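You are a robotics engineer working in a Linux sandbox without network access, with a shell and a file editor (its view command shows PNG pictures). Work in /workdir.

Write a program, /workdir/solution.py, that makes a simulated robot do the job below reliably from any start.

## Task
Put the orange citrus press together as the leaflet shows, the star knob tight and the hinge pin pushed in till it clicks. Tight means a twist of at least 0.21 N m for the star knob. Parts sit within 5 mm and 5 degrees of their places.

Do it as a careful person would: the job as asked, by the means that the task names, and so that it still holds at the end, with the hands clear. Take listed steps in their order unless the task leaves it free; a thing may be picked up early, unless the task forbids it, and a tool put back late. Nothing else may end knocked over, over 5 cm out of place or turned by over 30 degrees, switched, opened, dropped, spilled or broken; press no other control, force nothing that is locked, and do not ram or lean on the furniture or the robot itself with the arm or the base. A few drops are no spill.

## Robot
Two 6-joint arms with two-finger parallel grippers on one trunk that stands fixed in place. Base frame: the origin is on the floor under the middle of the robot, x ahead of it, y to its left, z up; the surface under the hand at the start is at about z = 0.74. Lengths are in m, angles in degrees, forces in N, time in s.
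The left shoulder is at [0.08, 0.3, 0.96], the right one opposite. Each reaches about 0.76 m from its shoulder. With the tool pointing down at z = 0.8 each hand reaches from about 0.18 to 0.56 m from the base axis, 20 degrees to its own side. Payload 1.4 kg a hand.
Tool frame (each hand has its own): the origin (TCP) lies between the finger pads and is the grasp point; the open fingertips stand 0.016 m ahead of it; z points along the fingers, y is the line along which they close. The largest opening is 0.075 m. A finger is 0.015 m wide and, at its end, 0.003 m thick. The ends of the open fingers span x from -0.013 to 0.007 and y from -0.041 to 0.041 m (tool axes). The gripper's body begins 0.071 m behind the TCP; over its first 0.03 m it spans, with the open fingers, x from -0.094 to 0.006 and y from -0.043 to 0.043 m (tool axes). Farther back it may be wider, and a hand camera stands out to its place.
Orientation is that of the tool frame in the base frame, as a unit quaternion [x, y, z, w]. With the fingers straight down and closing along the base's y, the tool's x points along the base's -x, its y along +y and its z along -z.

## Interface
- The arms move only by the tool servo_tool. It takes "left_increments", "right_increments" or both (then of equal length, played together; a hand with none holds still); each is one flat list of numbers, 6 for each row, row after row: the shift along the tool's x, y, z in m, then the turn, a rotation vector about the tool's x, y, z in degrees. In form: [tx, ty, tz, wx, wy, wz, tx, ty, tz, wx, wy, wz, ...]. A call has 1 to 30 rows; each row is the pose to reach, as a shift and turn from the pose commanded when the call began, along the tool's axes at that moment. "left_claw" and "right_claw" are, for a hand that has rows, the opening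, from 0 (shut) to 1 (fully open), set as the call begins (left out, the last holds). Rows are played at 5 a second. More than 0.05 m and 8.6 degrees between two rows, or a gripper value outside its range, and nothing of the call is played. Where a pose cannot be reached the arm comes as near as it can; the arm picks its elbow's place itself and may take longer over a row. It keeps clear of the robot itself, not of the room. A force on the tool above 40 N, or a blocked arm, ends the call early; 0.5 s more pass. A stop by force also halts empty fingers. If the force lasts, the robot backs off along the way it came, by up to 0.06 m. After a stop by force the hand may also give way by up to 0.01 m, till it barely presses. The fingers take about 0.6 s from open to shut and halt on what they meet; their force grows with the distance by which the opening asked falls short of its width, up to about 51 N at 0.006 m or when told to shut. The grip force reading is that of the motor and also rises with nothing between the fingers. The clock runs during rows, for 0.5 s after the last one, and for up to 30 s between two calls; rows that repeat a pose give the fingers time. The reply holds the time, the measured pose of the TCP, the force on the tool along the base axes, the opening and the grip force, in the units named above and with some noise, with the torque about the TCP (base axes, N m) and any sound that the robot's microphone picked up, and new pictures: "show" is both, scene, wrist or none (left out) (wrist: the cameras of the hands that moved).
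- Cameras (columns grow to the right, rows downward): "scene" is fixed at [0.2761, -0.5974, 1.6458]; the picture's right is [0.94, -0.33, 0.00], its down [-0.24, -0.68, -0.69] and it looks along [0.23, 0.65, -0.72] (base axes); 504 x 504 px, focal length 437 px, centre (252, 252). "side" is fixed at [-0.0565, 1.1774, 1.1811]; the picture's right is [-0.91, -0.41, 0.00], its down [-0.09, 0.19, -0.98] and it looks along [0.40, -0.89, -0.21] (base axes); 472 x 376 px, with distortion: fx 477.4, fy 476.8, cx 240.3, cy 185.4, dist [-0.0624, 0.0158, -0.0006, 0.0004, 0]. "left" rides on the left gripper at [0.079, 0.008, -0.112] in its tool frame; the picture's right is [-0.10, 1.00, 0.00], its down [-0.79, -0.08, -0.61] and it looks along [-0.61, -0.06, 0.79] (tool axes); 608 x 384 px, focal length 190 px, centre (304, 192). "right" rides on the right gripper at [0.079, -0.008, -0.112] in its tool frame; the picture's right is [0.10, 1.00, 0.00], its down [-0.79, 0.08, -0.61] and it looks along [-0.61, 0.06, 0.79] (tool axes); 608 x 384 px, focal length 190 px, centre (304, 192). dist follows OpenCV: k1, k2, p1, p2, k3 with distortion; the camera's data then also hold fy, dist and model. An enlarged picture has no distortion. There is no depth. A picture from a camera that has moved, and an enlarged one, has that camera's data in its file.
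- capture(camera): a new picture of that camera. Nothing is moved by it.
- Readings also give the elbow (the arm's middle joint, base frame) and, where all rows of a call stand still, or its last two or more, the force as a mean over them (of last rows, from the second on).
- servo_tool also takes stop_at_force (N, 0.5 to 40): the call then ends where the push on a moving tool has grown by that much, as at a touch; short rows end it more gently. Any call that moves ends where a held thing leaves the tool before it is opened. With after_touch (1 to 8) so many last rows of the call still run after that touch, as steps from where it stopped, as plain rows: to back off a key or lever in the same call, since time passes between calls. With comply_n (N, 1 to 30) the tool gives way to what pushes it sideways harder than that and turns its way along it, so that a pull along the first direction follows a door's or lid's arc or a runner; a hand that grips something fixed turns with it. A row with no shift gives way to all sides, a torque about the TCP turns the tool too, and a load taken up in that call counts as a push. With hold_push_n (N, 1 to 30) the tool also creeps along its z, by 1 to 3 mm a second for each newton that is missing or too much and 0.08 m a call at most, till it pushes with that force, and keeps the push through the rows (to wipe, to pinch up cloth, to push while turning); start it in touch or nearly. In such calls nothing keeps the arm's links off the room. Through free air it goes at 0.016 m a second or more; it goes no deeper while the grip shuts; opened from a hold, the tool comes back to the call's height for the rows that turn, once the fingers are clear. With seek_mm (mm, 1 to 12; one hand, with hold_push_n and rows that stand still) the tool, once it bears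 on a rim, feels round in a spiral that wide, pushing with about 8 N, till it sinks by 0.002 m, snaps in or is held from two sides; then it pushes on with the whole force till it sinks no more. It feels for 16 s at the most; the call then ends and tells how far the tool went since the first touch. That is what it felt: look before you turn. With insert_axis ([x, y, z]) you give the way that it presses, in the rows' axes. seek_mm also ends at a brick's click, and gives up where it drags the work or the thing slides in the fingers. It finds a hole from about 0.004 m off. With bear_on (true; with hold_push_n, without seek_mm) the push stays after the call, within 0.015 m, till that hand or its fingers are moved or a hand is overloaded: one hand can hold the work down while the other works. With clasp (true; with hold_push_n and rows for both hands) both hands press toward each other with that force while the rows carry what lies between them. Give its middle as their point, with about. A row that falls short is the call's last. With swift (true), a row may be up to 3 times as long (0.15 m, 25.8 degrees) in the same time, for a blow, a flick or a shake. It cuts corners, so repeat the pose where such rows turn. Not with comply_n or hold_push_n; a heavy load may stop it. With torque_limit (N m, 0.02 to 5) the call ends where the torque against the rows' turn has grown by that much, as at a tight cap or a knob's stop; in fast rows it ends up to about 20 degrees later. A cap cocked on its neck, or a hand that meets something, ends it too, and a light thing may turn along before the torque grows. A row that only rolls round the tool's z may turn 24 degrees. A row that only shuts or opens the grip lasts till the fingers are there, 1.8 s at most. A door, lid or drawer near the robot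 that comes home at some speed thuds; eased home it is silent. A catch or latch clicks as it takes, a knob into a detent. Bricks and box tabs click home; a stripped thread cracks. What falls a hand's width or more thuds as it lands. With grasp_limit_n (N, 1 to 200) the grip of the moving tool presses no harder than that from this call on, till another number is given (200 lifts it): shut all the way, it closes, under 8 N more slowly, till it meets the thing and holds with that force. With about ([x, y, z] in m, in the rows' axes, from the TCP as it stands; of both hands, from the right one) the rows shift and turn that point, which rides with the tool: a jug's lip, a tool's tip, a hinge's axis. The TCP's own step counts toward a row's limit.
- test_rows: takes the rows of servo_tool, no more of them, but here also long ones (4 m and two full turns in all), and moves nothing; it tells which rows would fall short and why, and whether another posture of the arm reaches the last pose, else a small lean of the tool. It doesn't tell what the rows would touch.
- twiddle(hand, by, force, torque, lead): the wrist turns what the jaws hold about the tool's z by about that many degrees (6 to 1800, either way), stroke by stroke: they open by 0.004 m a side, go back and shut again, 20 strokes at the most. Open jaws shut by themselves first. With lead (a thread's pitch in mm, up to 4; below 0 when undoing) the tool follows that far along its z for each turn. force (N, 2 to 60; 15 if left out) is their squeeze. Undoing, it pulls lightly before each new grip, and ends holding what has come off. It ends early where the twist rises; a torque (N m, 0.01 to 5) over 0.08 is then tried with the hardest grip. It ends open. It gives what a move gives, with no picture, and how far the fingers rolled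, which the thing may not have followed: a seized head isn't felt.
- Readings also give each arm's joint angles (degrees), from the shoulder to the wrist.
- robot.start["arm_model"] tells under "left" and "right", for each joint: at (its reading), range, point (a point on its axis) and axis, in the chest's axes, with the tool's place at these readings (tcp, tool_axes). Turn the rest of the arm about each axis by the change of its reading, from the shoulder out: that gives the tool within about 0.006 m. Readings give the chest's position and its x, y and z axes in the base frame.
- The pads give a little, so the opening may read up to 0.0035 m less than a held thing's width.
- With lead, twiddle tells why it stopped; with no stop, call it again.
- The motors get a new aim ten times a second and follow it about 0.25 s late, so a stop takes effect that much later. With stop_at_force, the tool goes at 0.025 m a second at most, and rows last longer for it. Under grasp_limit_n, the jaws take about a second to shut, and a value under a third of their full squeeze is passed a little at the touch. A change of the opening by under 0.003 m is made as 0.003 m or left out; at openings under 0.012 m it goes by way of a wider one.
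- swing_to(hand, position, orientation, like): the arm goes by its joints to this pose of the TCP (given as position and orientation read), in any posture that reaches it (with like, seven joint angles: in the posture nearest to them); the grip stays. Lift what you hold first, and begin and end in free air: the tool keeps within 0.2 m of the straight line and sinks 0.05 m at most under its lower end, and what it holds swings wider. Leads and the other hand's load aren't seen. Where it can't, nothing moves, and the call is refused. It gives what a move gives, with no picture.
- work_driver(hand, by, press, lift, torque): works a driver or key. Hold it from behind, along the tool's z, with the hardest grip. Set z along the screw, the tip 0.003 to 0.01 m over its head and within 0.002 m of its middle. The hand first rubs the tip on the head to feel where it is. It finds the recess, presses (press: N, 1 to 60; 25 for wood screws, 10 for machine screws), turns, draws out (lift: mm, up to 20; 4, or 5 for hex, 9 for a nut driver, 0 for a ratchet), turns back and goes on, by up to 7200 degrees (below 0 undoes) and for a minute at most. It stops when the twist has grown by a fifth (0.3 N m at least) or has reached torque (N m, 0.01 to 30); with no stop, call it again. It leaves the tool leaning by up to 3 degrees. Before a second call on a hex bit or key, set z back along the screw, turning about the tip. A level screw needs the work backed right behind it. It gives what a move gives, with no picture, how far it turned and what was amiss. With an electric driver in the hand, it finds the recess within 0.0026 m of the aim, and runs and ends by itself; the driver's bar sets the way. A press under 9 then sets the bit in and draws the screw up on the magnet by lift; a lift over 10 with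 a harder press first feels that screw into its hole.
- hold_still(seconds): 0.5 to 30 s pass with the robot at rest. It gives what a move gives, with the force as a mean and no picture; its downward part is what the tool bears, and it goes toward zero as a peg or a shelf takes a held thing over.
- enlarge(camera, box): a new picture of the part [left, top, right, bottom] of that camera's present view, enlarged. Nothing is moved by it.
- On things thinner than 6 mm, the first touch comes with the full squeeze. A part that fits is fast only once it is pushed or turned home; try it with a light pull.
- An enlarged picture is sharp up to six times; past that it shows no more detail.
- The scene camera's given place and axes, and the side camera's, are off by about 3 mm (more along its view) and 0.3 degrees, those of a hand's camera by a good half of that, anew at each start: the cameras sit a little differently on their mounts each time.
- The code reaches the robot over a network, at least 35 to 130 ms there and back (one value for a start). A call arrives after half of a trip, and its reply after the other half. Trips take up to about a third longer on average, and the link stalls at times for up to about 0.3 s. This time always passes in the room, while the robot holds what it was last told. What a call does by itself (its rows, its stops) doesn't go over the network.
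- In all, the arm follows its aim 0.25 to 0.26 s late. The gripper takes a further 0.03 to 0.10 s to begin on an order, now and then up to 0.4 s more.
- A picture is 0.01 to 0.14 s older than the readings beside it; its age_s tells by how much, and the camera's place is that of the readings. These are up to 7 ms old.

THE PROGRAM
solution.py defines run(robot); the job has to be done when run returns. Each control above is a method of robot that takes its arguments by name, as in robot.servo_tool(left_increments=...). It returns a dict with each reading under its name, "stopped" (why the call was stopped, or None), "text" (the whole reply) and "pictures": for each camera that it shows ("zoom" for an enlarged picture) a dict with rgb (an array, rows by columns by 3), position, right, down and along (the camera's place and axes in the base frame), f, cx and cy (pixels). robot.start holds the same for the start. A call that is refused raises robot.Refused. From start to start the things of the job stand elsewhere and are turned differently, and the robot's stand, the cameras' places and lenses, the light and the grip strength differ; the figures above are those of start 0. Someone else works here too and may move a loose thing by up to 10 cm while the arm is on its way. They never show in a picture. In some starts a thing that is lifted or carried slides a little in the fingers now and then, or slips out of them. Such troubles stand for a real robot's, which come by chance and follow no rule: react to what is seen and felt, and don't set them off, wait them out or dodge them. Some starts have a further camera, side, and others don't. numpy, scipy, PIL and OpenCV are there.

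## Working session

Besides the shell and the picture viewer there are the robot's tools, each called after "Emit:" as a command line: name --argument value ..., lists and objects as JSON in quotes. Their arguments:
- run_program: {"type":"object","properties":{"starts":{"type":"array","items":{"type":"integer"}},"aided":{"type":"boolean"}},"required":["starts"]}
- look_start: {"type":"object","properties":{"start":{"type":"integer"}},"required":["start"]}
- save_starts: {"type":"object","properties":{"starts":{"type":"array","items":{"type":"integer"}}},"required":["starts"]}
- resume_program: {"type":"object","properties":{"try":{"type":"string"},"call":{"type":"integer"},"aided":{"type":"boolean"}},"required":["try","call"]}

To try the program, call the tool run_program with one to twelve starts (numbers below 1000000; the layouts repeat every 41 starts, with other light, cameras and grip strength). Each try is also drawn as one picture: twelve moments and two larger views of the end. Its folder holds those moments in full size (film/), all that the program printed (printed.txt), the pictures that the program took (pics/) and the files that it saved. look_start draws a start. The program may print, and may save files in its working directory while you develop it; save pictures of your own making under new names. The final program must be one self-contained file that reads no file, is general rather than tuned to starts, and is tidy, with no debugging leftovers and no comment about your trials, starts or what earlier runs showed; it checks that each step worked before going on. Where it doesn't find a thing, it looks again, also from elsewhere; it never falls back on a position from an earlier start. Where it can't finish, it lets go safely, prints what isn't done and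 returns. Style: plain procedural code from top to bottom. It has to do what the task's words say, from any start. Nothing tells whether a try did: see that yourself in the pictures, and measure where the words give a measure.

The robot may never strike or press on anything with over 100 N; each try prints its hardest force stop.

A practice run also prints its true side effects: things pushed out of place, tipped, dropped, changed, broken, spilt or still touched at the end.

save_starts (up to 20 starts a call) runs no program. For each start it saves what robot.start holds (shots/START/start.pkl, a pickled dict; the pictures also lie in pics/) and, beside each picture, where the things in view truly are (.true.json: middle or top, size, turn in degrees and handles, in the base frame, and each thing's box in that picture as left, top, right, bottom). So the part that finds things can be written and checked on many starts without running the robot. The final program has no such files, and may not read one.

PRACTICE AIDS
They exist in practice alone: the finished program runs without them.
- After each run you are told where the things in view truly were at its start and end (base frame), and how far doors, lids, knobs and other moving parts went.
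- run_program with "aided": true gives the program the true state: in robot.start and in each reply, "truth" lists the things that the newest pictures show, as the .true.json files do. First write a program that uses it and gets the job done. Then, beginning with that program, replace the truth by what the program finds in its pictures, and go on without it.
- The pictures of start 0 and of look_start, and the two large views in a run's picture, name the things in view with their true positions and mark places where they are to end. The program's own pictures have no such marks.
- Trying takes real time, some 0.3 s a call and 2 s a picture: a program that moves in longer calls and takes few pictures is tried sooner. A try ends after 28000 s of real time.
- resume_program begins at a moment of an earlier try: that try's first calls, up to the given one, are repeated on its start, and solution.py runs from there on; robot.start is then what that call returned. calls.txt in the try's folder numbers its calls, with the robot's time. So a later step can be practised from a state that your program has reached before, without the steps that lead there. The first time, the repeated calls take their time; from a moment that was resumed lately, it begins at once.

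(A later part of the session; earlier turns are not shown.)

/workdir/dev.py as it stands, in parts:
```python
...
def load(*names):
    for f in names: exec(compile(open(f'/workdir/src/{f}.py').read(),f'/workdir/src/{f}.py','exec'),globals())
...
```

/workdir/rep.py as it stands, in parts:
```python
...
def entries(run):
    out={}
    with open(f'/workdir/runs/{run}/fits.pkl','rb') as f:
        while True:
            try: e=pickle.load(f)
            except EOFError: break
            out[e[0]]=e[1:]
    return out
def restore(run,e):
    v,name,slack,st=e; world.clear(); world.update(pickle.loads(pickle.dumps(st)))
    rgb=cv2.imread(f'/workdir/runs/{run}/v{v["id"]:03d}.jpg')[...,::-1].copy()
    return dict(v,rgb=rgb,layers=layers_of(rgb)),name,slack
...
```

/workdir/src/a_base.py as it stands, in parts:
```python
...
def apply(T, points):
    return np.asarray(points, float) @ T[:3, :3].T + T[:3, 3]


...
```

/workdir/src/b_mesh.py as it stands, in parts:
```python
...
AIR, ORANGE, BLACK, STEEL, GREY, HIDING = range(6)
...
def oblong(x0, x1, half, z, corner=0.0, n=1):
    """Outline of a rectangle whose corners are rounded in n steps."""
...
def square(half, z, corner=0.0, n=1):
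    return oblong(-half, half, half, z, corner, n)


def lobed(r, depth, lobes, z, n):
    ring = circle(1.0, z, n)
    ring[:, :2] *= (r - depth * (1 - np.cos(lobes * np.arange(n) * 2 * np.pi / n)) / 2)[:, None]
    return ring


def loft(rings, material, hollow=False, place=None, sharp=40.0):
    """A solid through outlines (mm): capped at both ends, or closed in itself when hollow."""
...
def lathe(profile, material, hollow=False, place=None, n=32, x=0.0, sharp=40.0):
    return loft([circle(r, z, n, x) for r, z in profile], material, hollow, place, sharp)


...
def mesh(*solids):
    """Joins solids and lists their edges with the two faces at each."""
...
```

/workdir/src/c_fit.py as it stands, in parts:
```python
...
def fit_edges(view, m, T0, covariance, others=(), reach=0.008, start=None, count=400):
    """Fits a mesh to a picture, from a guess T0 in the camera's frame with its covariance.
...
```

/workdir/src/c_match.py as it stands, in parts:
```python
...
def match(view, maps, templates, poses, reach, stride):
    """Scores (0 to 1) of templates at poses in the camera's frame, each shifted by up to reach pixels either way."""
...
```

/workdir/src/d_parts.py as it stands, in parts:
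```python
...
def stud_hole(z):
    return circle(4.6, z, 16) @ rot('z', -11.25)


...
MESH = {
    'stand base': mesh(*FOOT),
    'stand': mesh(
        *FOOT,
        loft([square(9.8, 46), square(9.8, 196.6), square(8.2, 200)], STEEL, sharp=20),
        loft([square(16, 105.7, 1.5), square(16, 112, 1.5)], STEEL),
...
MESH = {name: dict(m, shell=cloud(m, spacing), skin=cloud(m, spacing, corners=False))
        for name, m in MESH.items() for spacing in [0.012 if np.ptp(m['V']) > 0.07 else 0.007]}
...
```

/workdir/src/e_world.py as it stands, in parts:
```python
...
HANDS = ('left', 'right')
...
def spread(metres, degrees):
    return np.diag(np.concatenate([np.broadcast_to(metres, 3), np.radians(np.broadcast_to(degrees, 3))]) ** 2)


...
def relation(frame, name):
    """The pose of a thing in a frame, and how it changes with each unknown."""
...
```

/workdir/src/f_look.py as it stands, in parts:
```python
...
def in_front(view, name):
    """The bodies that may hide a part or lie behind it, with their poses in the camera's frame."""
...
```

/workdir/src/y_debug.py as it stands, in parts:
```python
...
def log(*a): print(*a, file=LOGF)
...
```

```bash
cd /workdir && awk '/^click_pin/{p=1} p{print}' runs/015_start22/log.txt | grep -v '^  m.*~' | cut -c1-170 | sed -n 1,42p; cat mont.py rep.py | head -60
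```

```text
click_pin() #627
  #628 s l n17 w=75  off [-0.3  2.   0.5] 0.9 F[-1  0  0] w74.7 
  m498 #629 l head NO sc0.31 ev-2 su4 co0.14 len66 d[ 1.4  5.2 -0.4][ 0.1 -0.  -0.2] 0.1s
  m499 #629 l pin ok sc0.68 ev9 su5 co0.93 len105 d[ 5.4 -1.  -0.1][-0.9 -0.5 -0.6] 0.2s
    learn m500 err [ 5.8  3.5 -0.3] off 12.2 1.1 1.3
  #630 s l n3  off [0.  0.5 0.9] 0.9 F[0 0 1] w74.7 
  #631 s l n1  off [-0.3 -0.6 -1.1] 0.3 F[ 4 -1  2] w74.7 
  m501 #632 l head NO sc0.50 ev0 su4 co0.26 len42 d[ 1.1  3.5 -1.4][-0.2 -0.1 -0.4] 0.1s
  m502 #632 l pin ok sc0.69 ev11 su3 co0.97 len105 d[-1.  -0.1  0.5][-0.2  0.   0. ] 0.1s
    learn m502 err [ 5.7  3.  -0. ] off 12.6 0.8 1.1
  #633 s l n3  off [-0.2 -0.7  0.6] 0.2 F[1 0 1] w74.7 
  #634 s l n1  off [ 0.7  0.7 -0.4] 0.3 F[ 2 -1  0] w74.7 
  m504 #635 l head NO sc0.04 ev-1 su0 co0.25 len42 d[ 0.1 -1.   0.5][ 0.   0.  -0.1] 0.1s
  m505 #635 l pin ok sc0.71 ev13 su1 co0.99 len101 d[ 0.6 -0.1 -0.2][ 0.2  0.  -0.1] 0.0s
    learn m505 err [ 5.8  3.2 -0. ] off 12.4 0.9 1.2
   EXTRA heard snap
  #636 s l n3 on w=0  off [-0.   3.5 -0.1] 1.1 F[-3  4 -1] w50.2 
   squeeze 0.0055 0.0502 0  [0.0, 0.0001, 1.0]]
heard: snap
  #637 s l n3 on w=75  off [-0.3  2.8 -0.2] 1.0 F[-2  2 -1] w75.0 
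  m507 #638 l head NO sc0.49 ev-2 su4 co0.23 len25 d[ 1.3  3.2 -2. ][-0.2 -0.1 -0.3] 0.1s
  m508 #638 l pin NO sc0.10 ev-5 su4 co0.46 len85 d[0.3 0.7 0.2][ 0.2 -0.   0.1] 0.0s
TROUBLE the hinge pin is not where it was
recover() #638
  #639 s l n3 on w=75  off [-0.2  2.7 -0.2] 1.0 F[-3  1 -1] w75.0 
  #640 s l n6  off [1.6 0.5 0.4] 0.5 F[ 0  0 -2] w75.0 
next_step() #640
survey(pin) #640
  #641 s l n21  off [-2.1 -2.5  0.9] 0.5 F[-2  2  1] w75.0 
find(scene . pin . 0.3) #643
  m510 #644 s pin NO sc0.16 ev-1 su2 co1.00 len131 d[-0.1  1.   0.4][-8.7  0.2  5.3] 0.1s
  m511 #645 s pin NO sc0.07 ev-3 su0 co0.62 len131 d[ 1.8 -2.   0.7][-1.7 -1.8 -2.8] 0.1s
  m512 #644 s pin NO sc0.14 ev-1 su1 co0.90 len135 d[ 0.8  0.  -0.4][-5.8 -1.9 -3.3] 0.1s
  m513 #646 s pin NO sc0.28 ev2 su2 co0.97 len116 d[ 2.5 -2.4  5.3][-4.  -2.4 -0.9] 0.1s
  m514 #646 s pin NO sc0.26 ev-0 su4 co1.00 len124 d[ 2.4 -2.6  4.1][11.9 -8.3 -2. ] 0.1s
  m515 #646 s pin NO sc0.16 ev-0 su1 co1.00 len155 d[-2.3  0.3  0.5][-2.9 -2.6 -4.7] 0.1s
  m516 #644 s pin NO sc0.22 ev1 su1 co1.00 len113 d[-0.8  2.9 -1.8][-2.7  3.  -2.5] 0.1s
find(scene . pin . 0.45) #646
  m517 #647 s pin NO sc0.06 ev-3 su0 co0.59 len117 d[ 0.6 -1.9 -0.5][-1.2 -2.4 -3.6] 0.1s
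  m518 #648 s pin NO sc0.09 ev-2 su1 co0.61 len75 d[1.9 1.3 3. ][-0.9 -3.7 -4. ] 0.1s
  m519 #649 s pin NO sc0.17 ev-1 su1 co0.94 len158 d[-0.2 -1.1 -2.1][2.7 2.2 7.7] 0.1s
  m520 #649 s pin NO sc0.20 ev1 su1 co0.99 len140 d[-0.2  1.7 -2. ][-5.8 -0.4  2.3] 0.1s
import sys,cv2,numpy as np,os
def mont(files,cols=4,out='/tmp/m.png',w=None,label=True):
    ims=[cv2.imread(f) if isinstance(f,str) else f for f in files]
    if w: ims=[cv2.resize(i,(w,int(i.shape[0]*w/i.shape[1])),interpolation=cv2.INTER_AREA) for i in ims]
    H=max(i.shape[0] for i in ims); W=max(i.shape[1] for i in ims)
    M=np.zeros((H*((len(ims)+cols-1)//cols),W*min(cols,len(ims)),3),np.uint8)
    for k,i in enumerate(ims):
        y,x=(k//cols)*H,(k%cols)*W
        M[y:y+i.shape[0],x:x+i.shape[1]]=i
        if label and isinstance(files[k],str): cv2.putText(M,os.path.basename(files[k])[:-4],(x+3,y+14),0,0.5,(0,255,255),1)
    cv2.imwrite(out,M)
if __name__=='__main__':
    mont(sys.argv[3:],int(sys.argv[1]),w=int(sys.argv[2]) or None)
"""rep.py RUN m...  : replays fits of a run with the present code; overlays in /tmp/m.png (red = expected, green = fit)"""
from dev import *
load('e_world','f_look','g_search','h_plan'); from dev import *
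def entries(run):
    out={}
    with open(f'/workdir/runs/{run}/fits.pkl','rb') as f:
        while True:
            try: e=pickle.load(f)
            except EOFError: break
            out[e[0]]=e[1:]
    return out
def restore(run,e):
    v,name,slack,st=e; world.clear(); world.update(pickle.loads(pickle.dumps(st)))
    rgb=cv2.imread(f'/workdir/runs/{run}/v{v["id"]:03d}.jpg')[...,::-1].copy()
    return dict(v,rgb=rgb,layers=layers_of(rgb)),name,slack
def overlay(v,name,f,label):
    img=v['rgb'][...,::-1].copy(); o=in_front(v,name)
    dots(img,v,MESH[name],relation(v['frame'],name)[0],o,count=60,col=(0,0,255))
    dots(img,v,MESH[name],f['T'],o,count=150,col=(0,255,0))
    cv2.putText(img,label,(4,22),0,.7,(0,0,0),4); cv2.putText(img,label,(4,22),0,.7,(0,255,255),2); return img
if __name__=='__main__':
    ims=[]
    for a in sys.argv[1:]:
        if 'start' in a: run=a; E=entries(run); continue
        for n in (range(int(a.split('-')[0]),int(a.split('-')[1])+1) if '-' in a else [int(a)]):
            v,name,slack=restore(run,E[n]); f=best_fit(v,name,slack)
            print(run,n,name,'sc%.2f ev%.0f su%.0f co%.2f len%.0f'%(f['score'],f['evidence'],f['surprise'],f['colour'],1000*f['length']),(1000*f['offset'][:3]).round(1),np.degrees(f['offset'][3:]).round(1))
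            ims.append(overlay(v,name,f,'%d %s %.2f'%(n,name,f['score'])))
    c=2 if len(ims)<=4 else 3 if len(ims)<=9 else 4
    mont(ims,c,w={2:608,3:480,4:400}[c])
```

```bash
cd /workdir && for d in runs/014_* runs/015_start{8,6,2,10,14,22}; do echo == $d; awk '/^screw_down|^stopped=/{exit} {print}' $d/log.txt | tail -n 9 | grep 'learn\|^  #' | cut -c1-100; done; for s in 10 14 22; do awk '/^leave\(left lever/{p=1} /^take.* pin/{if(p)exit} p{print}' runs/015_start$s/log.txt | grep -A1 'lever ok' | tail -2; done; cat src/f_look.py
```

```text
== runs/014_start8
  #186 s l n1  off [-0.6 -0.   0.8] 0.2 F[0 0 0] w30.8 
  #187 s l n1  off [-0.1 -0.6  0.2] 0.2 F[0 0 1] w30.8 
  #188 s l n7 8 off [-1.6 -0.2  5. ] 0.2 F[-4 -1 -1] w30.8 stopped in row 6 (left hand): the force o
    learn m13 err [-2.7  3.5 -1.7] off 10.0 1.0 0.6
    learn m15 err [-3.2  3.6 -1.3] off -1.0 0.5 0.6
== runs/015_start8
  #214 s l n1  off [ 1.  -0.4  0.1] 0.1 F[2 0 1] w30.8 
  #215 s l n1  off [0.4 0.1 0. ] 0.0 F[ 2 -1 -1] w30.8 
  #216 s l n6 8 off [-1.3 -0.   3. ] 0.1 F[-1 -1  0] w30.8 stopped in row 6 (left hand): the force o
    learn m199 err [-2.2  3.5 -1.4] off 10.2 0.6 0.2
    learn m201 err [-3.4  4.1 -0.1] off -0.0 0.6 0.3
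== runs/015_start6
    learn m349 err [ 4.5  0.4 -1.1] off -0.9 0.9 0.8
  #366 s l n1  off [-0.1  0.3 -0.2] 0.3 F[-1  0 -2] w30.8 
  #367 s l n6 8 off [-0.6 -0.2  1.6] 0.3 F[-2  0  4] w30.8 
    learn m350 err [ 5.4  0.2 -3. ] off 8.6 0.7 0.1
    learn m352 err [ 4.5  0.5 -1. ] off -0.9 0.9 0.7
== runs/015_start2
  #292 s l n1  off [-0.4 -0.1 -0.7] 0.5 F[ 2 -1  1] w30.8 
  #293 s l n1  off [0.2 0.1 0.1] 0.5 F[-2 -1 -1] w30.8 
  #294 s l n6 8 off [-0.4  0.3  3. ] 0.3 F[-1  0  0] w30.8 stopped in row 6 (left hand): the force o
    learn m251 err [ 4.4 -0.3 -1.3] off 10.0 0.8 0.1
    learn m253 err [ 3.4 -0.   0.6] off 0.4 0.4 0.6
== runs/015_start10
    learn m304 err [ 3.7  3.1 -2.1] off 14.5 0.2 0.4
    learn m306 err [ 2.   3.1 -0.4] off -0.3 0.4 0.6
  #355 s l n6 8 off [ 1.1 -1.1  0.3] 0.5 F[1 0 1] w30.9 
    learn m307 err [ 3.   2.5 -2.5] off 7.1 1.5 0.5
    learn m309 err [ 2.   3.1 -0.4] off -0.3 0.4 0.6
== runs/015_start14
  #281 s l n1  off [ 0.2 -0.1  0.3] 0.1 F[ 2 -1  1] w30.4 
  #282 s l n6 8 off [-1.3  1.2  1.1] 0.5 F[ 2 -1  2] w30.4 
    learn m258 err [ 0.5  1.4 -4.2] off 8.3 1.7 0.5
    learn m260 err [ 0.2  3.8 -0.6] off -0.4 0.6 0.8
== runs/015_start22
    learn m247 err [ 6.2  2.5 -1.9] off 14.7 0.5 0.2
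    learn m249 err [ 5.   2.7 -1. ] off -0.8 0.4 0.2
  #290 s l n6 8 off [ 0.9 -0.8 -1.1] 0.3 F[1 0 0] w30.7 
    learn m250 err [ 5.6  1.6 -1.9] off 5.7 1.2 0.3
    learn m252 err [ 5.   2.7 -1. ] off -0.8 0.3 0.3
  m408 #497 l lever ok sc0.57 ev46 su1 co0.86 len444 d[-0.5  0.3 -0.1][-0.7  1.1 -1. ] 0.1s
  m409 #497 l lever~ ok sc0.57 ev47 su0 co0.86 len441 d[-0.5  0.4  0.1][-0.7  1.1 -1. ] 0.2s
  m327 #381 l lever ok sc0.45 ev25 su2 co0.77 len377 d[ 1.3  0.1 -0.7][-0.7  1.5 -1.9] 0.1s
  m328 #381 l lever~ ok sc0.50 ev29 su0 co0.82 len340 d[2.2 0.2 0. ][-0.6  2.3 -2.1] 0.2s
  m335 #442 l lever ok sc0.56 ev40 su3 co0.80 len423 d[2.1 0.2 0.2][-0.6  1.4 -0.9] 0.1s
  m336 #442 l lever~ ok sc0.58 ev45 su0 co0.85 len414 d[3.  0.2 0.8][-0.7  2.1 -1. ] 0.2s


# ---------------------------------------------------------------- looking at things

def photograph(camera, points, margin=0.01):
    """An enlarged picture that takes in these points of the base frame, or None if they are out of view."""
    lens = world['lens'][camera]
    P = apply(inv(where(camera + ' camera')), points)
    P = P[P[:, 2] > 0.03]
    if not len(P):
        return None
    uv, pad = project(lens, P), margin * lens['f'] / P[:, 2:]
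    low, high = np.maximum((uv - pad).min(0), 0), np.minimum((uv + pad).max(0), lens['size'])
    if (high - low < 4).any():
        return None
    half = lens['size'] * np.clip(((high - low) / lens['size']).max(), 1 / 6, 1) / 2
    middle = np.clip((low + high) / 2, half, lens['size'] - half)
    box = [int(round(v)) for v in (*(middle - half), *(middle + half))]
    return enlarged(camera, box)


def enlarged(camera, box):
    view = as_view(world['robot'].enlarge(camera=camera, box=box)['pictures']['zoom'])
    view['frame'] = camera + ' camera'
    if camera in HANDS:
        note_reading(camera, view['camera'] @ inv(world['lens'][camera]['mount']))
    return view


def arm_links(hand, q):
    """Points along the arm's links, from the shoulder to the gripper's motor, for one or many postures."""
    az, a2, a3, pitch = np.radians([q[..., 0], q[..., 1], q[..., 1] + q[..., 2] - ELBOW_BEND, q[..., 1:4].sum(-1)])
    flat = np.stack([np.cos(az), np.sin(az), 0 * az], -1)
    points = [SHOULDER[hand] + SHOULDER_OUT * flat]
    for length, a, n in ((UPPER_ARM, a2, 4), (FOREARM, a3, 6), (WRIST_LINK, pitch, 2)):
        for _ in range(n):
            points.append(points[-1] + length / n * (np.sin(a)[..., None] * flat + np.cos(a)[..., None] * UP))
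    return np.stack(points, -2)


def arm_bodies(hand):
    """An arm as meshes with their poses, for what it hides."""
    links = arm_links(hand, world['joints'][hand])[[0, 4, 10, 12]]
    solids = []
    for a, b in zip(links, links[1:]):
        along = Rotation.align_vectors([b - a], [UP])[0].as_matrix()
        length = 1000 * np.linalg.norm(b - a)
        solids.append(lathe([(48, -30), (48, length + 30)], HIDING, place=pose(along, a), n=6))
    return [(gripper_mesh(opening(hand)), where(hand)), (mesh(*solids), np.eye(4))]


def in_front(view, name):
    """The bodies that may hide a part or lie behind it, with their poses in the camera's frame."""
    to_camera = inv(where(view['frame']))
    bodies = [(MESH[other], where(other)) for other in PARTS if other != name and known(other)]
    for hand in HANDS:
        bodies += arm_bodies(hand)[:1 if view['frame'].startswith(hand) else 2]
    own = project(view, apply(to_camera @ where(name), MESH[name]['V']))
    low, high = np.maximum(own.min(0) - 20, 0), np.minimum(own.max(0) + 20, view['size'])
    near = []
    for m, T in bodies:
        uv = project(view, apply(to_camera @ T, m['V']))
        if (uv.max(0) > low).all() and (uv.min(0) < high).all():
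            near.append((m, to_camera @ T))
    return near


def colour_match(view, m, T, others):
    """The share of a mesh's visible surface that has its colour in the picture."""
    shape = template(view, m, T, others, patches=60)
    if shape is None:
        return 0.0
    patch = shape['first'] >= 24
    u, v = np.clip(project(view, apply(T, shape['points'][patch])), 0, view['size'] - 1).astype(int).T
    if 'colours' not in view:
        view['colours'] = np.array(colour_maps(view['layers']))
    return view['colours'][shape['first'][patch] - 24, v, u].mean()


def best_fit(view, name, slack=0.0):
    """The best of several fits of a part that may have shifted by the covariance slack.

    Its score is the share of its edges that the picture bears out; its evidence also counts how much of it is
    seen and how far it is from where it was expected."""
    m, others = MESH[name], in_front(view, name)
    T0, H = relation(view['frame'], name)
    S = H @ world['P'] @ H.T + in_axes_of(T0, spread((0.00015, 0.00015, 0.003 * abs(T0[2, 3])), 0.15)) + slack
    size = np.sqrt(np.diag(S)[:3].max() + np.diag(S)[3:].max() * np.ptp(m['V']) ** 2 / 16)
    starts = [(T0, np.clip(2.5 * size, 0.002, 0.008))]
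    if size > 0.0012:
        starts += [(T, min(2 * size, 0.004)) for T in likely_starts(view, m, T0, S, others, 3 if size < 0.004 else 6)]
    fits = []
    for start, reach in starts:
        T, information, score, length = fit_edges(view, m, T0, S, others, reach, start, 250)
        d = offset_of(T0, T)
        fits.append(dict(T=T, H=H, S=S, offset=d, information=information, score=score, length=length,
                         surprise=0.5 * d @ np.linalg.solve(S, d), slack=slack))
    weight = min(np.median([f['length'] for f in fits]), 0.6) / 0.004
    for f in fits:
        f['evidence'] = min(weight, f['length'] / 0.003) * (f['score'] - 0.15) - f['surprise']
    best = max(fits, key=lambda f: f['evidence'])
    best['colour'] = colour_match(view, m, best['T'], others)
    return best


def convincing(fit):
    return fit['score'] > 0.3 and fit['evidence'] > 4 and fit['colour'] > 0.55


def learn(name, fit):
    doubt(name, fit['slack'])
    absorb(fit['H'], fit['S'], fit['offset'], fit['information'])


def measure(view, name, unless=None):
    """Fits a part to a picture and learns from it. With unless, the part may have shifted by that covariance."""
    if view is None or not known(name):
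        return False
    fit = best_fit(view, name)
    if unless is not None:
        loose = best_fit(view, name, unless)
        if convincing(loose) and (not convincing(fit) or loose['evidence'] > fit['evidence'] + 4):
            fit = loose
    if convincing(fit):
        learn(name, fit)
    return convincing(fit)


def corners(name):
    return apply(where(name), MESH[name]['shell'])
```

```bash
cd /workdir && python3 mont.py 3 500 runs/015_start8/v215.jpg runs/015_start8/v217.jpg runs/015_start8/v220.jpg runs/015_start14/v419.jpg runs/015_start14/v423.jpg runs/015_start22/v638.jpg 2>&1 | tail -1; ls runs/015_start8/v21*.jpg
```

```text
AttributeError: 'NoneType' object has no attribute 'shape'
runs/015_start8/v211.jpg
runs/015_start8/v217.jpg
```

```bash
cd /workdir && python3 mont.py 3 500 runs/015_start8/v211.jpg runs/015_start8/v217.jpg runs/015_start8/v220.jpg runs/015_start14/v419.jpg runs/015_start14/v423.jpg runs/015_start22/v638.jpg 2>&1 | tail -1
```

```text
(no output)
```

View /tmp/m.png

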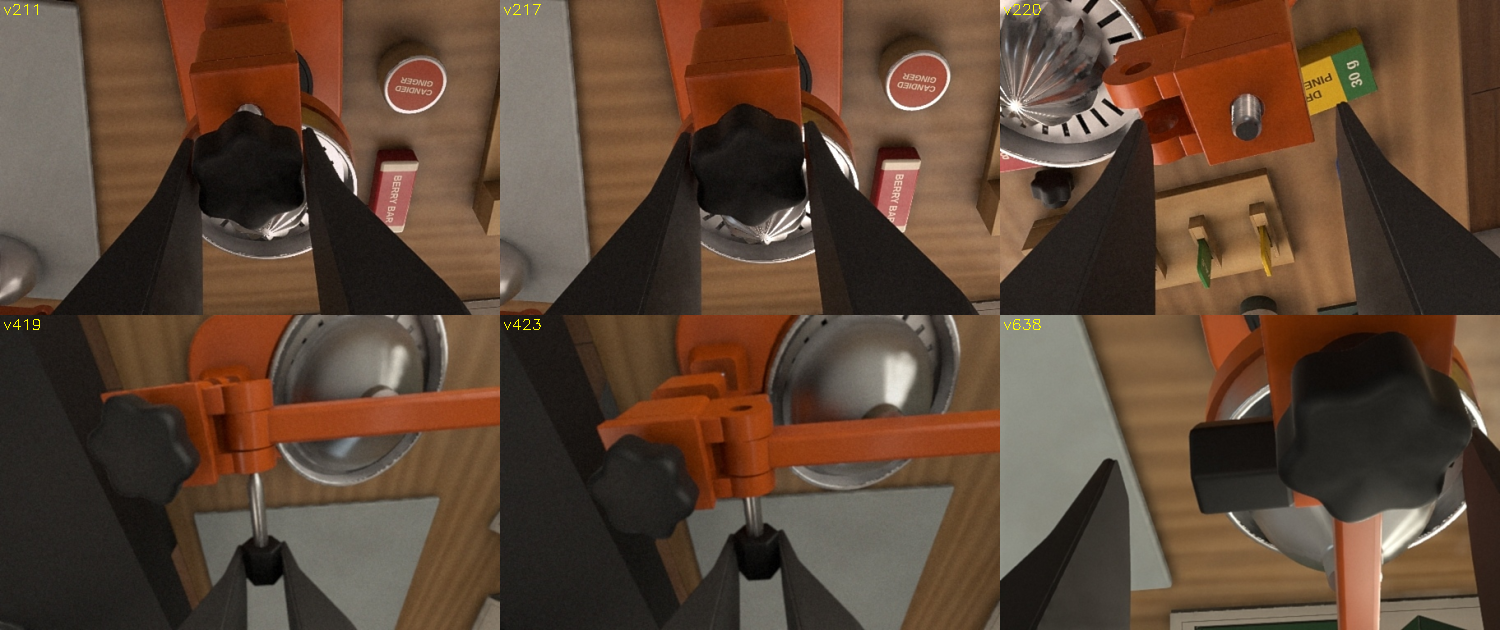

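```bash
cd /workdir && cat > bias.py <<'E'
"""bias.py RUN... : error of a held part less that of its mate in the same picture, in the hand camera's axes"""
import re,sys,glob
from rep import *
res={}
for run in [d.split('/')[-1] for a in sys.argv[1:] for d in glob.glob('runs/%s_*'%a)]:
    E=entries(run); err={}
    for l in open(f'runs/{run}/log.txt'):
        m=re.match(r'    learn m(\d+) err \[(.*?)\]',l)
        if m: err[int(m[1])]=np.array(m[2].split(),float)
    byview={}
    for n in err: byview.setdefault(E[n][0]['id'],[]).append(n)
    for vid,ns in byview.items():
        if len(ns)<2: continue
        v,name,_,st=E[ns[0]]
        if st['on'].get(name) not in HANDS: continue
        d=err[ns[0]]-err[ns[1]]
        res.setdefault((name,E[ns[1]][1]),{}).setdefault(run,[]).append((d, v['camera'][:3,:3].T@d))
np.set_printoptions(precision=1,suppress=True,linewidth=200)
for k,r in res.items():
    M=np.array([np.median(x,0) for x in r.values()])
    print(k,len(M),'base',M[:,0].mean(0),M[:,0].std(0),'cam',M[:,1].mean(0),M[:,1].std(0))
E
python3 bias.py 012 014 015; cat dev.py; sed -n 1,88p src/b_mesh.py
```

```text
('ring', 'stand') 8 base [ 0.2 -0.3 -1.3] [0.7 0.4 0.5] cam [-0.3 -0.7  1.2] [0.4 0.4 0.8]
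('funnel', 'ring') 8 base [-0.  -0.4 -0.3] [0.4 0.5 0.3] cam [-0.3 -0.4 -0.3] [0.3 0.2 0.5]
('cone', 'ring') 8 base [ 0.3 -0.1  0.3] [0.4 0.9 0.5] cam [0.2 0.4 0.4] [0.7 0.4 0.6]
('head', 'ring') 8 base [ 1.2 -0.4 -1.9] [0.7 0.5 0.6] cam [-0.3 -0.7  2.3] [0.5 0.5 0.4]
('knob', 'head') 8 base [ 0.8 -0.5 -1.5] [0.2 0.6 0.9] cam [-0.1 -0.2  1.8] [0.3 0.4 0.9]
('lever', 'head') 4 base [0.2 0.9 0.2] [0.5 0.8 0.8] cam [0.9 0.5 0.1] [0.7 0.5 0.7]
('pin', 'head') 4 base [ 0.2  0.9 -0.2] [0.4 0.5 0.6] cam [-0.1 -0.9 -0.3] [0.2 0.3 0.8]
import sys,os,json,pickle,glob,time
sys.path.insert(0,'/workdir')
from mont import mont
def load(*names):
    for f in names: exec(compile(open(f'/workdir/src/{f}.py').read(),f'/workdir/src/{f}.py','exec'),globals())
load('a_base','b_mesh','c_fit','c_match','d_parts')
np.set_printoptions(precision=3,suppress=True,linewidth=200)
TN=dict(ring='ring arm',head='fork head',lever='press lever',pin='hinge pin',knob='star knob',cone='reamer cone',funnel='juice funnel',stand='citrus press stand')
def true_pose(n,t):
    m=MESH[n]; lo=m['V'].min(0); lo[2]=0 if n in('stand','cone') else lo[2]; c=(m['V'].max(0)+lo)/2
    return pose(rot('z',t['yaw']+(90 if n=='pin' else 0)),t['centre'])@shift(*-c)
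def dots(img,view,m,T,others=(),M=None,count=300,col=None):
    s=outline(view,m,T,others,count)
    if s is None: return img
    uv=project(view,apply(T,s['points']))
    if M is not None: uv=uv@M[:,:2].T+M[:,2]
    for (u,v),r,b in zip(uv,s['red'],s['bright']):
        cv2.circle(img,(int(round(u*16)),int(round(v*16))),10,col or ((0,255,0) if r else (255,255,0) if b else (255,0,255)),-1,cv2.LINE_AA,4)
    return img
def show(view,m,T,others=(),out=330):
    uv=project(view,apply(T,m['V'])); c=(uv.max(0)+uv.min(0))/2; h=(uv.max(0)-uv.min(0)).max()/2*1.1
    M=np.array([[out/2/h,0,out/2-c[0]*out/2/h],[0,out/2/h,out/2-c[1]*out/2/h]])
    return dots(cv2.warpAffine(view['rgb'][...,::-1],M,(out,out),flags=cv2.INTER_CUBIC),view,m,T,others,M)
def load_pic(path):
    j=json.load(open(path[:-4]+'.json')); j['rgb']=cv2.imread(path)[...,::-1].copy(); return j
def cov(p,a): return np.diag(np.concatenate([np.broadcast_to(p,3),np.radians(np.broadcast_to(a,3))])**2)
def rpose(r,h): return pose(Rotation.from_quat(r[h+'_orientation']).as_matrix(),r[h+'_position'])


# ---------------------------------------------------------------- meshes

AIR, ORANGE, BLACK, STEEL, GREY, HIDING = range(6)


def circle(r, z, n=32, x=0.0):
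    a = np.arange(n) * 2 * np.pi / n
    return np.stack([x + r * np.cos(a), r * np.sin(a), np.full(n, float(z))], 1)


def oblong(x0, x1, half, z, corner=0.0, n=1):
    """Outline of a rectangle whose corners are rounded in n steps."""
    out = []
    for k, (x, y) in enumerate([(x1, half), (x0, half), (x0, -half), (x1, -half)]):
        mid = np.array([x, y]) - corner * np.array([(1, 1), (-1, 1), (-1, -1), (1, -1)][k])
        for a in (k + (np.arange(n + 1) / n if corner else np.zeros(1))) * np.pi / 2:
            out.append([mid[0] + corner * np.cos(a), mid[1] + corner * np.sin(a), z])
    return np.array(out, float)


def square(half, z, corner=0.0, n=1):
    return oblong(-half, half, half, z, corner, n)


def lobed(r, depth, lobes, z, n):
    ring = circle(1.0, z, n)
    ring[:, :2] *= (r - depth * (1 - np.cos(lobes * np.arange(n) * 2 * np.pi / n)) / 2)[:, None]
    return ring


def loft(rings, material, hollow=False, place=None, sharp=40.0):
    """A solid through outlines (mm): capped at both ends, or closed in itself when hollow."""
    n, m = len(rings[0]), len(rings)
    V = np.concatenate(list(rings) + [rings[0].mean(0)[None], rings[-1].mean(0)[None]]) / 1000
    i = np.arange(n)
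    j = (i + 1) % n
    F = []
    for k in range(m if hollow else m - 1):
        a, b = k * n, (k + 1) % m * n
        F += [np.stack([a + i, a + j, b + j], 1), np.stack([a + i, b + j, b + i], 1)]
    if not hollow:
        a = (m - 1) * n
        F += [np.stack([j, i, np.full(n, m * n)], 1), np.stack([a + i, a + j, np.full(n, m * n + 1)], 1)]
    F = np.concatenate(F)
    if place is not None:
        V = apply(place, V)
    if np.linalg.det(V[F]).sum() < 0:
        F = F[:, ::-1]
    return V, F, material, sharp


def lathe(profile, material, hollow=False, place=None, n=32, x=0.0, sharp=40.0):
    return loft([circle(r, z, n, x) for r, z in profile], material, hollow, place, sharp)


def slab(outline_xz, y0, y1, material):
    """A side outline drawn out along y."""
    o = np.array(outline_xz, float)
    return loft([np.stack([o[:, 0], np.full(len(o), y), o[:, 1]], 1) for y in (y0, y1)], material)


def mesh(*solids):
    """Joins solids and lists their edges with the two faces at each."""
    first = np.cumsum([0] + [len(s[0]) for s in solids])
    V = np.concatenate([s[0] for s in solids])
    F = np.concatenate([s[1] + k for s, k in zip(solids, first)])
    material, limit = (np.concatenate([np.full(len(s[1]), s[k]) for s in solids]) for k in (2, 3))
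    N = unit(np.cross(V[F[:, 1]] - V[F[:, 0]], V[F[:, 2]] - V[F[:, 0]]))
    E = np.sort(np.concatenate([F[:, [0, 1]], F[:, [1, 2]], F[:, [2, 0]]]), 1)
    order = np.lexsort(E.T)
    E, faces = E[order][::2], (order % len(F)).reshape(-1, 2)
    bend = np.degrees(np.arccos(np.clip((N[faces[:, 0]] * N[faces[:, 1]]).sum(1), -1, 1)))
    keep = bend > 0.5
    return dict(V=V, F=F, N=N, material=material, E=E[keep], faces=faces[keep],
                sharp=(bend > limit[faces[:, 0]])[keep])


def cloud(m, spacing, corners=True):
    """Points all over the surface of a mesh."""
    a, b, c = m['V'][m['F']].transpose(1, 0, 2)
    area = np.linalg.norm(np.cross(b - a, c - a), axis=1) / 2
    dice = np.random.default_rng(0)
    k = dice.choice(len(area), int(6 * area.sum() / spacing ** 2), p=area / area.sum())
    w = dice.dirichlet([1, 1, 1], len(k))
    points = np.vstack([m['V'][:None if corners else 0], w[:, :1] * a[k] + w[:, 1:2] * b[k] + w[:, 2:] * c[k]])
    return points[np.unique(np.round(points / spacing), axis=0, return_index=True)[1]]
```

```bash
cd /workdir && python3 - <<'E'
import json,glob
t=json.load(open(glob.glob('shots/8/pics/*scene.true.json')[0]))
for x in (t if isinstance(t,list) else t['things']):
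    print(x['name'],x.get('size'))
E
cat > var.py <<'E'
from rep import *
import glob
def samples(name,held=True,runs=('012','015'),per=4):
    out=[]
    for run in [d.split('/')[-1] for a in runs for d in glob.glob('runs/%s_*'%a)]:
        E=entries(run)
        ns=[n for n,e in E.items() if e[1]==name and (e[3]['on'].get(name) in HANDS)==held and np.ndim(e[2])==0 and e[0]['frame'][0]!='s']
        for n in ns[::max(1,len(ns)//per)][:per]: out.append((run,n,E[n]))
    return out
def setmesh(name,m):
    MESH[name]=dict(m,shell=MESH[name]['shell'],skin=MESH[name]['skin'])
def trial(S,name):
    R=[]
    for run,n,e in S:
        v,_,_=restore(run,e); T0=relation(v['frame'],name)[0]
        T,info,score,length=fit_edges(v,MESH[name],T0,spread(0.004,3),in_front(v,name),0.002,T0,250)
        c=(MESH[name]['V'].max(0)+MESH[name]['V'].min(0))/2
        R.append([score,length*1000,*(1000*(apply(T,c)-apply(T0,c)))])
    return np.array(R)
E
cat > /tmp/k.py <<'E'
import sys; sys.path.insert(0,'/workdir')
from var import *
S=samples('knob')
def knob(r=15.9,d=2.6,z0=9.6,z1=20.4,rt=13.3,zt=23):
    return mesh(loft([lobed(r-.4,d,6,z0-.4,36),lobed(r,d,6,z0,36),lobed(r,d,6,z1,36),lobed(rt,d,6,zt,36)],BLACK),lathe([(9.8,0),(9.8,z0-.4)],BLACK,n=20))
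for kw in [{},dict(r=15.7),dict(r=15.5),dict(d=2.2),dict(d=3),dict(z0=8.6),dict(z0=10.6),dict(z0=11.6),dict(z1=19.4),dict(z1=21.4),dict(rt=12.3),dict(rt=14.3)]:
    setmesh('knob',knob(**kw)); R=trial(S,'knob'); print(kw,len(R),R.mean(0).round(3),R[:,4].std().round(1))
E
python3 /tmp/k.py
```

```text
citrus press stand [0.182, 0.116, 0.22]
ring arm [0.151, 0.098, 0.036]
juice funnel [0.094, 0.094, 0.05]
reamer cone [0.086, 0.086, 0.041]
fork head [0.057, 0.036, 0.033]
press lever [0.201, 0.075, 0.073]
star knob [0.032, 0.028, 0.023]
hinge pin [0.022, 0.02, 0.058]
dried pineapple packet [0.036, 0.074, 0.026]
parts board [0.36, 0.3, 0.009]
candied ginger tin [0.044, 0.044, 0.026]
filler cap [0.036, 0.036, 0.018]
chard marker [0.024, 0.003, 0.046]
vent cap [0.038, 0.038, 0.02]
berry bar [0.03, 0.076, 0.02]
kale marker [0.024, 0.003, 0.046]
{} 25 [ 0.793 65.353 -0.04   0.344  0.266] 1.2
{'r': 15.7} 25 [ 0.801 64.931 -0.032  0.424 -0.941] 1.2
{'r': 15.5} 25 [ 0.791 65.539 -0.008  0.472 -1.911] 1.4
{'d': 2.2} 25 [ 0.73  64.3   -0.018  0.24   1.119] 1.1
{'d': 3} 25 [ 0.823 66.285 -0.056  0.433 -0.669] 1.2
{'z0': 8.6} 25 [ 0.765 66.5   -0.022  0.428  1.4  ] 1.1
{'z0': 10.6} 25 [ 0.796 64.763 -0.059  0.252 -0.786] 1.1
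{'z0': 11.6} 25 [ 0.782 63.747 -0.085  0.158 -1.908] 1.0
{'z1': 19.4} 25 [ 0.775 63.83   0.022  0.569 -0.773] 1.6
{'z1': 21.4} 25 [ 0.781 70.308  0.006 -0.165  2.983] 1.2
{'rt': 12.3} 25 [ 0.799 66.483 -0.041  0.317  0.412] 1.2
{'rt': 14.3} 25 [ 0.783 67.396  0.015  0.042  1.891] 1.2
```

```bash
cd /workdir && cat > /tmp/k.py <<'E'
import sys; sys.path.insert(0,'/workdir')
from var import *
S=samples('knob')
def knob(r=15.9,d=2.6,z0=9.6,z1=20.4,rt=13.3,zt=23):
    return mesh(loft([lobed(r-.4,d,6,z0-.4,36),lobed(r,d,6,z0,36),lobed(r,d,6,z1,36),lobed(rt,d,6,zt,36)],BLACK),lathe([(9.8,0),(9.8,z0-.4)],BLACK,n=20))
for kw in [dict(d=3.2,z0=10.2),dict(d=3.5,z0=10.2,r=16),dict(d=3.2,z0=10.6,r=16),dict(d=3.2,z0=10.2,rt=12.6),dict(d=3.2,z0=10.2,z1=20)]:
    setmesh('knob',knob(**kw)); R=trial(S,'knob'); print(kw,len(R),R.mean(0).round(3),R[:,4].std().round(1))
def fe(y0,y1,R=10.4):
    a = np.radians(np.linspace(-90, 90, 11))
    outer = np.vstack([[15, 21.4-R], np.stack([30 + R * np.cos(a), 21.3 + R * np.sin(a)], 1), [15, 21.2+R], [15, 21.3]])
    a = np.concatenate([[-2.4], a, [2.4, np.pi]])
    inner = np.stack([30 + 4.2 * np.cos(a), 21.3 + 4.2 * np.sin(a)], 1)
    return loft([np.stack([o[:, 0], np.full(len(o), y), o[:, 1]], 1) for o, y in ((outer, y0), (outer, y1), (inner, y1), (inner, y0))], ORANGE, hollow=True)
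def head(a=16.1,ca=2.6,b=16.5,cb=1,z=28.3,zt=36,z0=0,yo=14.6,yi=6.6,R=10.4):
    return mesh(loft([square(a, z0, ca, 3), square(a, z, ca, 3)], ORANGE),
        loft([square(b, z, cb, 3), square(b, zt, cb, 3), stud_hole(zt), stud_hole(z)], ORANGE, hollow=True),
        fe(yi, yo,R), fe(-yo, -yi,R), loft([oblong(15, 39, 14.5, 0), oblong(15, 39, 14.5, 9.5)], ORANGE))
S=samples('head'); S2=samples('head',False,per=12)[::2]
for kw in [{},dict(a=15.8),dict(b=16.2),dict(b=16.2,cb=.3),dict(zt=35.5),dict(z0=.5),dict(ca=3.5),dict(z=27.5),dict(yo=14.3),dict(R=10.1)]:
    setmesh('head',head(**kw)); R=trial(S,'head'); R2=trial(S2,'head'); print(kw,len(R),R.mean(0).round(3),R[:,4].std().round(1),len(R2),R2.mean(0).round(3))
E
python3 /tmp/k.py
```

```text
{'d': 3.2, 'z0': 10.2} 25 [ 0.81  65.587 -0.084  0.421 -1.882] 1.2
{'d': 3.5, 'z0': 10.2, 'r': 16} 25 [ 0.765 67.149 -0.088  0.405 -1.822] 1.6
{'d': 3.2, 'z0': 10.6, 'r': 16} 25 [ 0.801 65.615 -0.098  0.348 -1.75 ] 1.1
{'d': 3.2, 'z0': 10.2, 'rt': 12.6} 25 [ 0.806 67.403 -0.063  0.366 -1.523] 1.6
{'d': 3.2, 'z0': 10.2, 'z1': 20} 25 [ 0.799 65.731 -0.074  0.517 -2.387] 1.8
{} 32 [  0.659 117.542   0.005   0.058   0.296] 0.8 38 [  0.43  158.286  -0.124   0.152  -0.28 ]
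{'a': 15.8} 32 [  0.645 116.556  -0.011  -0.06   -0.455] 0.9 38 [  0.416 160.862  -0.152   0.203  -0.751]
{'b': 16.2} 32 [  0.667 116.241   0.037   0.153  -0.203] 0.9 38 [  0.425 158.408  -0.033   0.322  -0.938]
{'b': 16.2, 'cb': 0.3} 32 [  0.667 116.577   0.023   0.152  -0.211] 0.9 38 [  0.437 159.705  -0.106   0.334  -0.93 ]
{'zt': 35.5} 32 [  0.673 117.472   0.038   0.219  -0.474] 0.7 38 [  0.439 159.565  -0.172   0.264  -0.492]
{'z0': 0.5} 32 [  0.664 117.568   0.013  -0.059  -0.302] 0.8 38 [  0.431 158.466  -0.178   0.121  -0.375]
{'ca': 3.5} 32 [  0.653 117.079  -0.013   0.043   0.122] 0.8 38 [  0.428 159.2    -0.129   0.148  -0.412]
{'z': 27.5} 32 [  0.655 116.51    0.02    0.049   0.303] 0.8 38 [  0.424 160.249  -0.093   0.151  -0.33 ]
{'yo': 14.3} 32 [  0.663 118.814  -0.      0.071   0.173] 0.7 38 [  0.418 160.617  -0.053   0.107  -0.325]
{'R': 10.1} 32 [  0.659 118.068  -0.005   0.078   0.233] 0.8 38 [  0.425 159.697  -0.064   0.202  -0.436]
```

```bash
cd /workdir && cat mkres.py; cut -c1-300 src/y_state.py; sed -n 1,12p runs/015_start14/calls.txt | cut -c1-200; grep -n '^ *\(200\|377\|381\|400\|419\)[ :]' runs/015_start14/calls.txt | cut -c1-160;  grep '^next_step' runs/015_start14/log.txt | tr '\n' ' '; cat ed.py
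```

```text
"""mkres.py RUNDIR CALL -> src/y_state.py (state at that next_step). Without CALL lists the calls."""
import sys,pickle,base64,zlib
f=open('runs/%s/steps.pkl'%sys.argv[1],'rb'); S=[]
try:
    while True: S.append(pickle.load(f))
except EOFError: pass
if len(sys.argv)<3: print([(c,[n[0] for n,o in s['on'].items() if o=='stand']) for c,s in S]); sys.exit()
c,s=[x for x in S if x[0]==int(sys.argv[2])][0]
open('src/y_state.py','w').write('''
import base64, zlib
def begin(robot):
    world.update(dict(drags=0,fast={'knob'},troubles=0,troubled=False), **pickle.loads(zlib.decompress(base64.b64decode(%r))))
    world['robot'] = _Spy(robot); DBG['calls'] = %d
_rise = rise
def rise(hand, by):
    if by == 0.06: _rise(hand, by)
'''%(base64.b64encode(zlib.compress(pickle.dumps(s))).decode(),c))

import base64, zlib
def begin(robot):
    world.update(dict(drags=0), **pickle.loads(zlib.decompress(base64.b64decode('eJzsvfc7F+wb/09oCWWFrCJkVET2aWZvsveMJDuE7L1nREJWKCtFXqdIpUiFtgYNSdqyGt/7/fkc1/3D/Qd87/s4Pj1/6JfqqIPzOj2v8zpfz0cMbWE61f9VVIFIBrVJQQa7X8gh//CdTm6HAz12HgrxDfZ2CQx0CS/I2OAU6OF22C8oODDELbggvyCD7v/8yYKMNX7u//eP5BfoUyUWaFC7FiQ
    world['robot'] = _Spy(robot); DBG['calls'] = 168
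_rise = rise
def rise(hand, by):
    if by == 0.06: _rise(hand, by)
1 1.4 s servo_tool
2 2.8 s servo_tool
3 7.7 s servo_tool
4 13.0 s servo_tool
5 13.1 s enlarge
6 14.1 s enlarge
7 14.4 s enlarge
8 15.1 s enlarge
9 16.0 s enlarge
10 16.3 s enlarge
11 16.6 s enlarge
12 17.5 s enlarge
200:200 261.1 s servo_tool
377:377 1042.2 s enlarge
381:381 1046.6 s enlarge
400:400 1080.5 s enlarge
419:419 1116.3 s enlarge
next_step() #2 next_step() #20 next_step() #56 next_step() #87 next_step() #115 next_step() #169 next_step() #196 next_step() #220 next_step() #236 next_step() #241 next_step() #258 next_step() #263 next_step() #339 next_step() #381 next_step() #400 next_step() #464 next_step() #516 next_step() #524 next_step() #588 def sub(p, a, b, n=1):
    s=open(p).read(); assert s.count(a)>=1,(p,a); open(p,'w').write(s.replace(a,b) if n==0 else s.replace(a,b,n))
def between(p, a, b, new):
    s=open(p).read(); i=s.index(a); j=s.index(b,i) if b else len(s); open(p,'w').write(s[:i]+new+s[j:])
```

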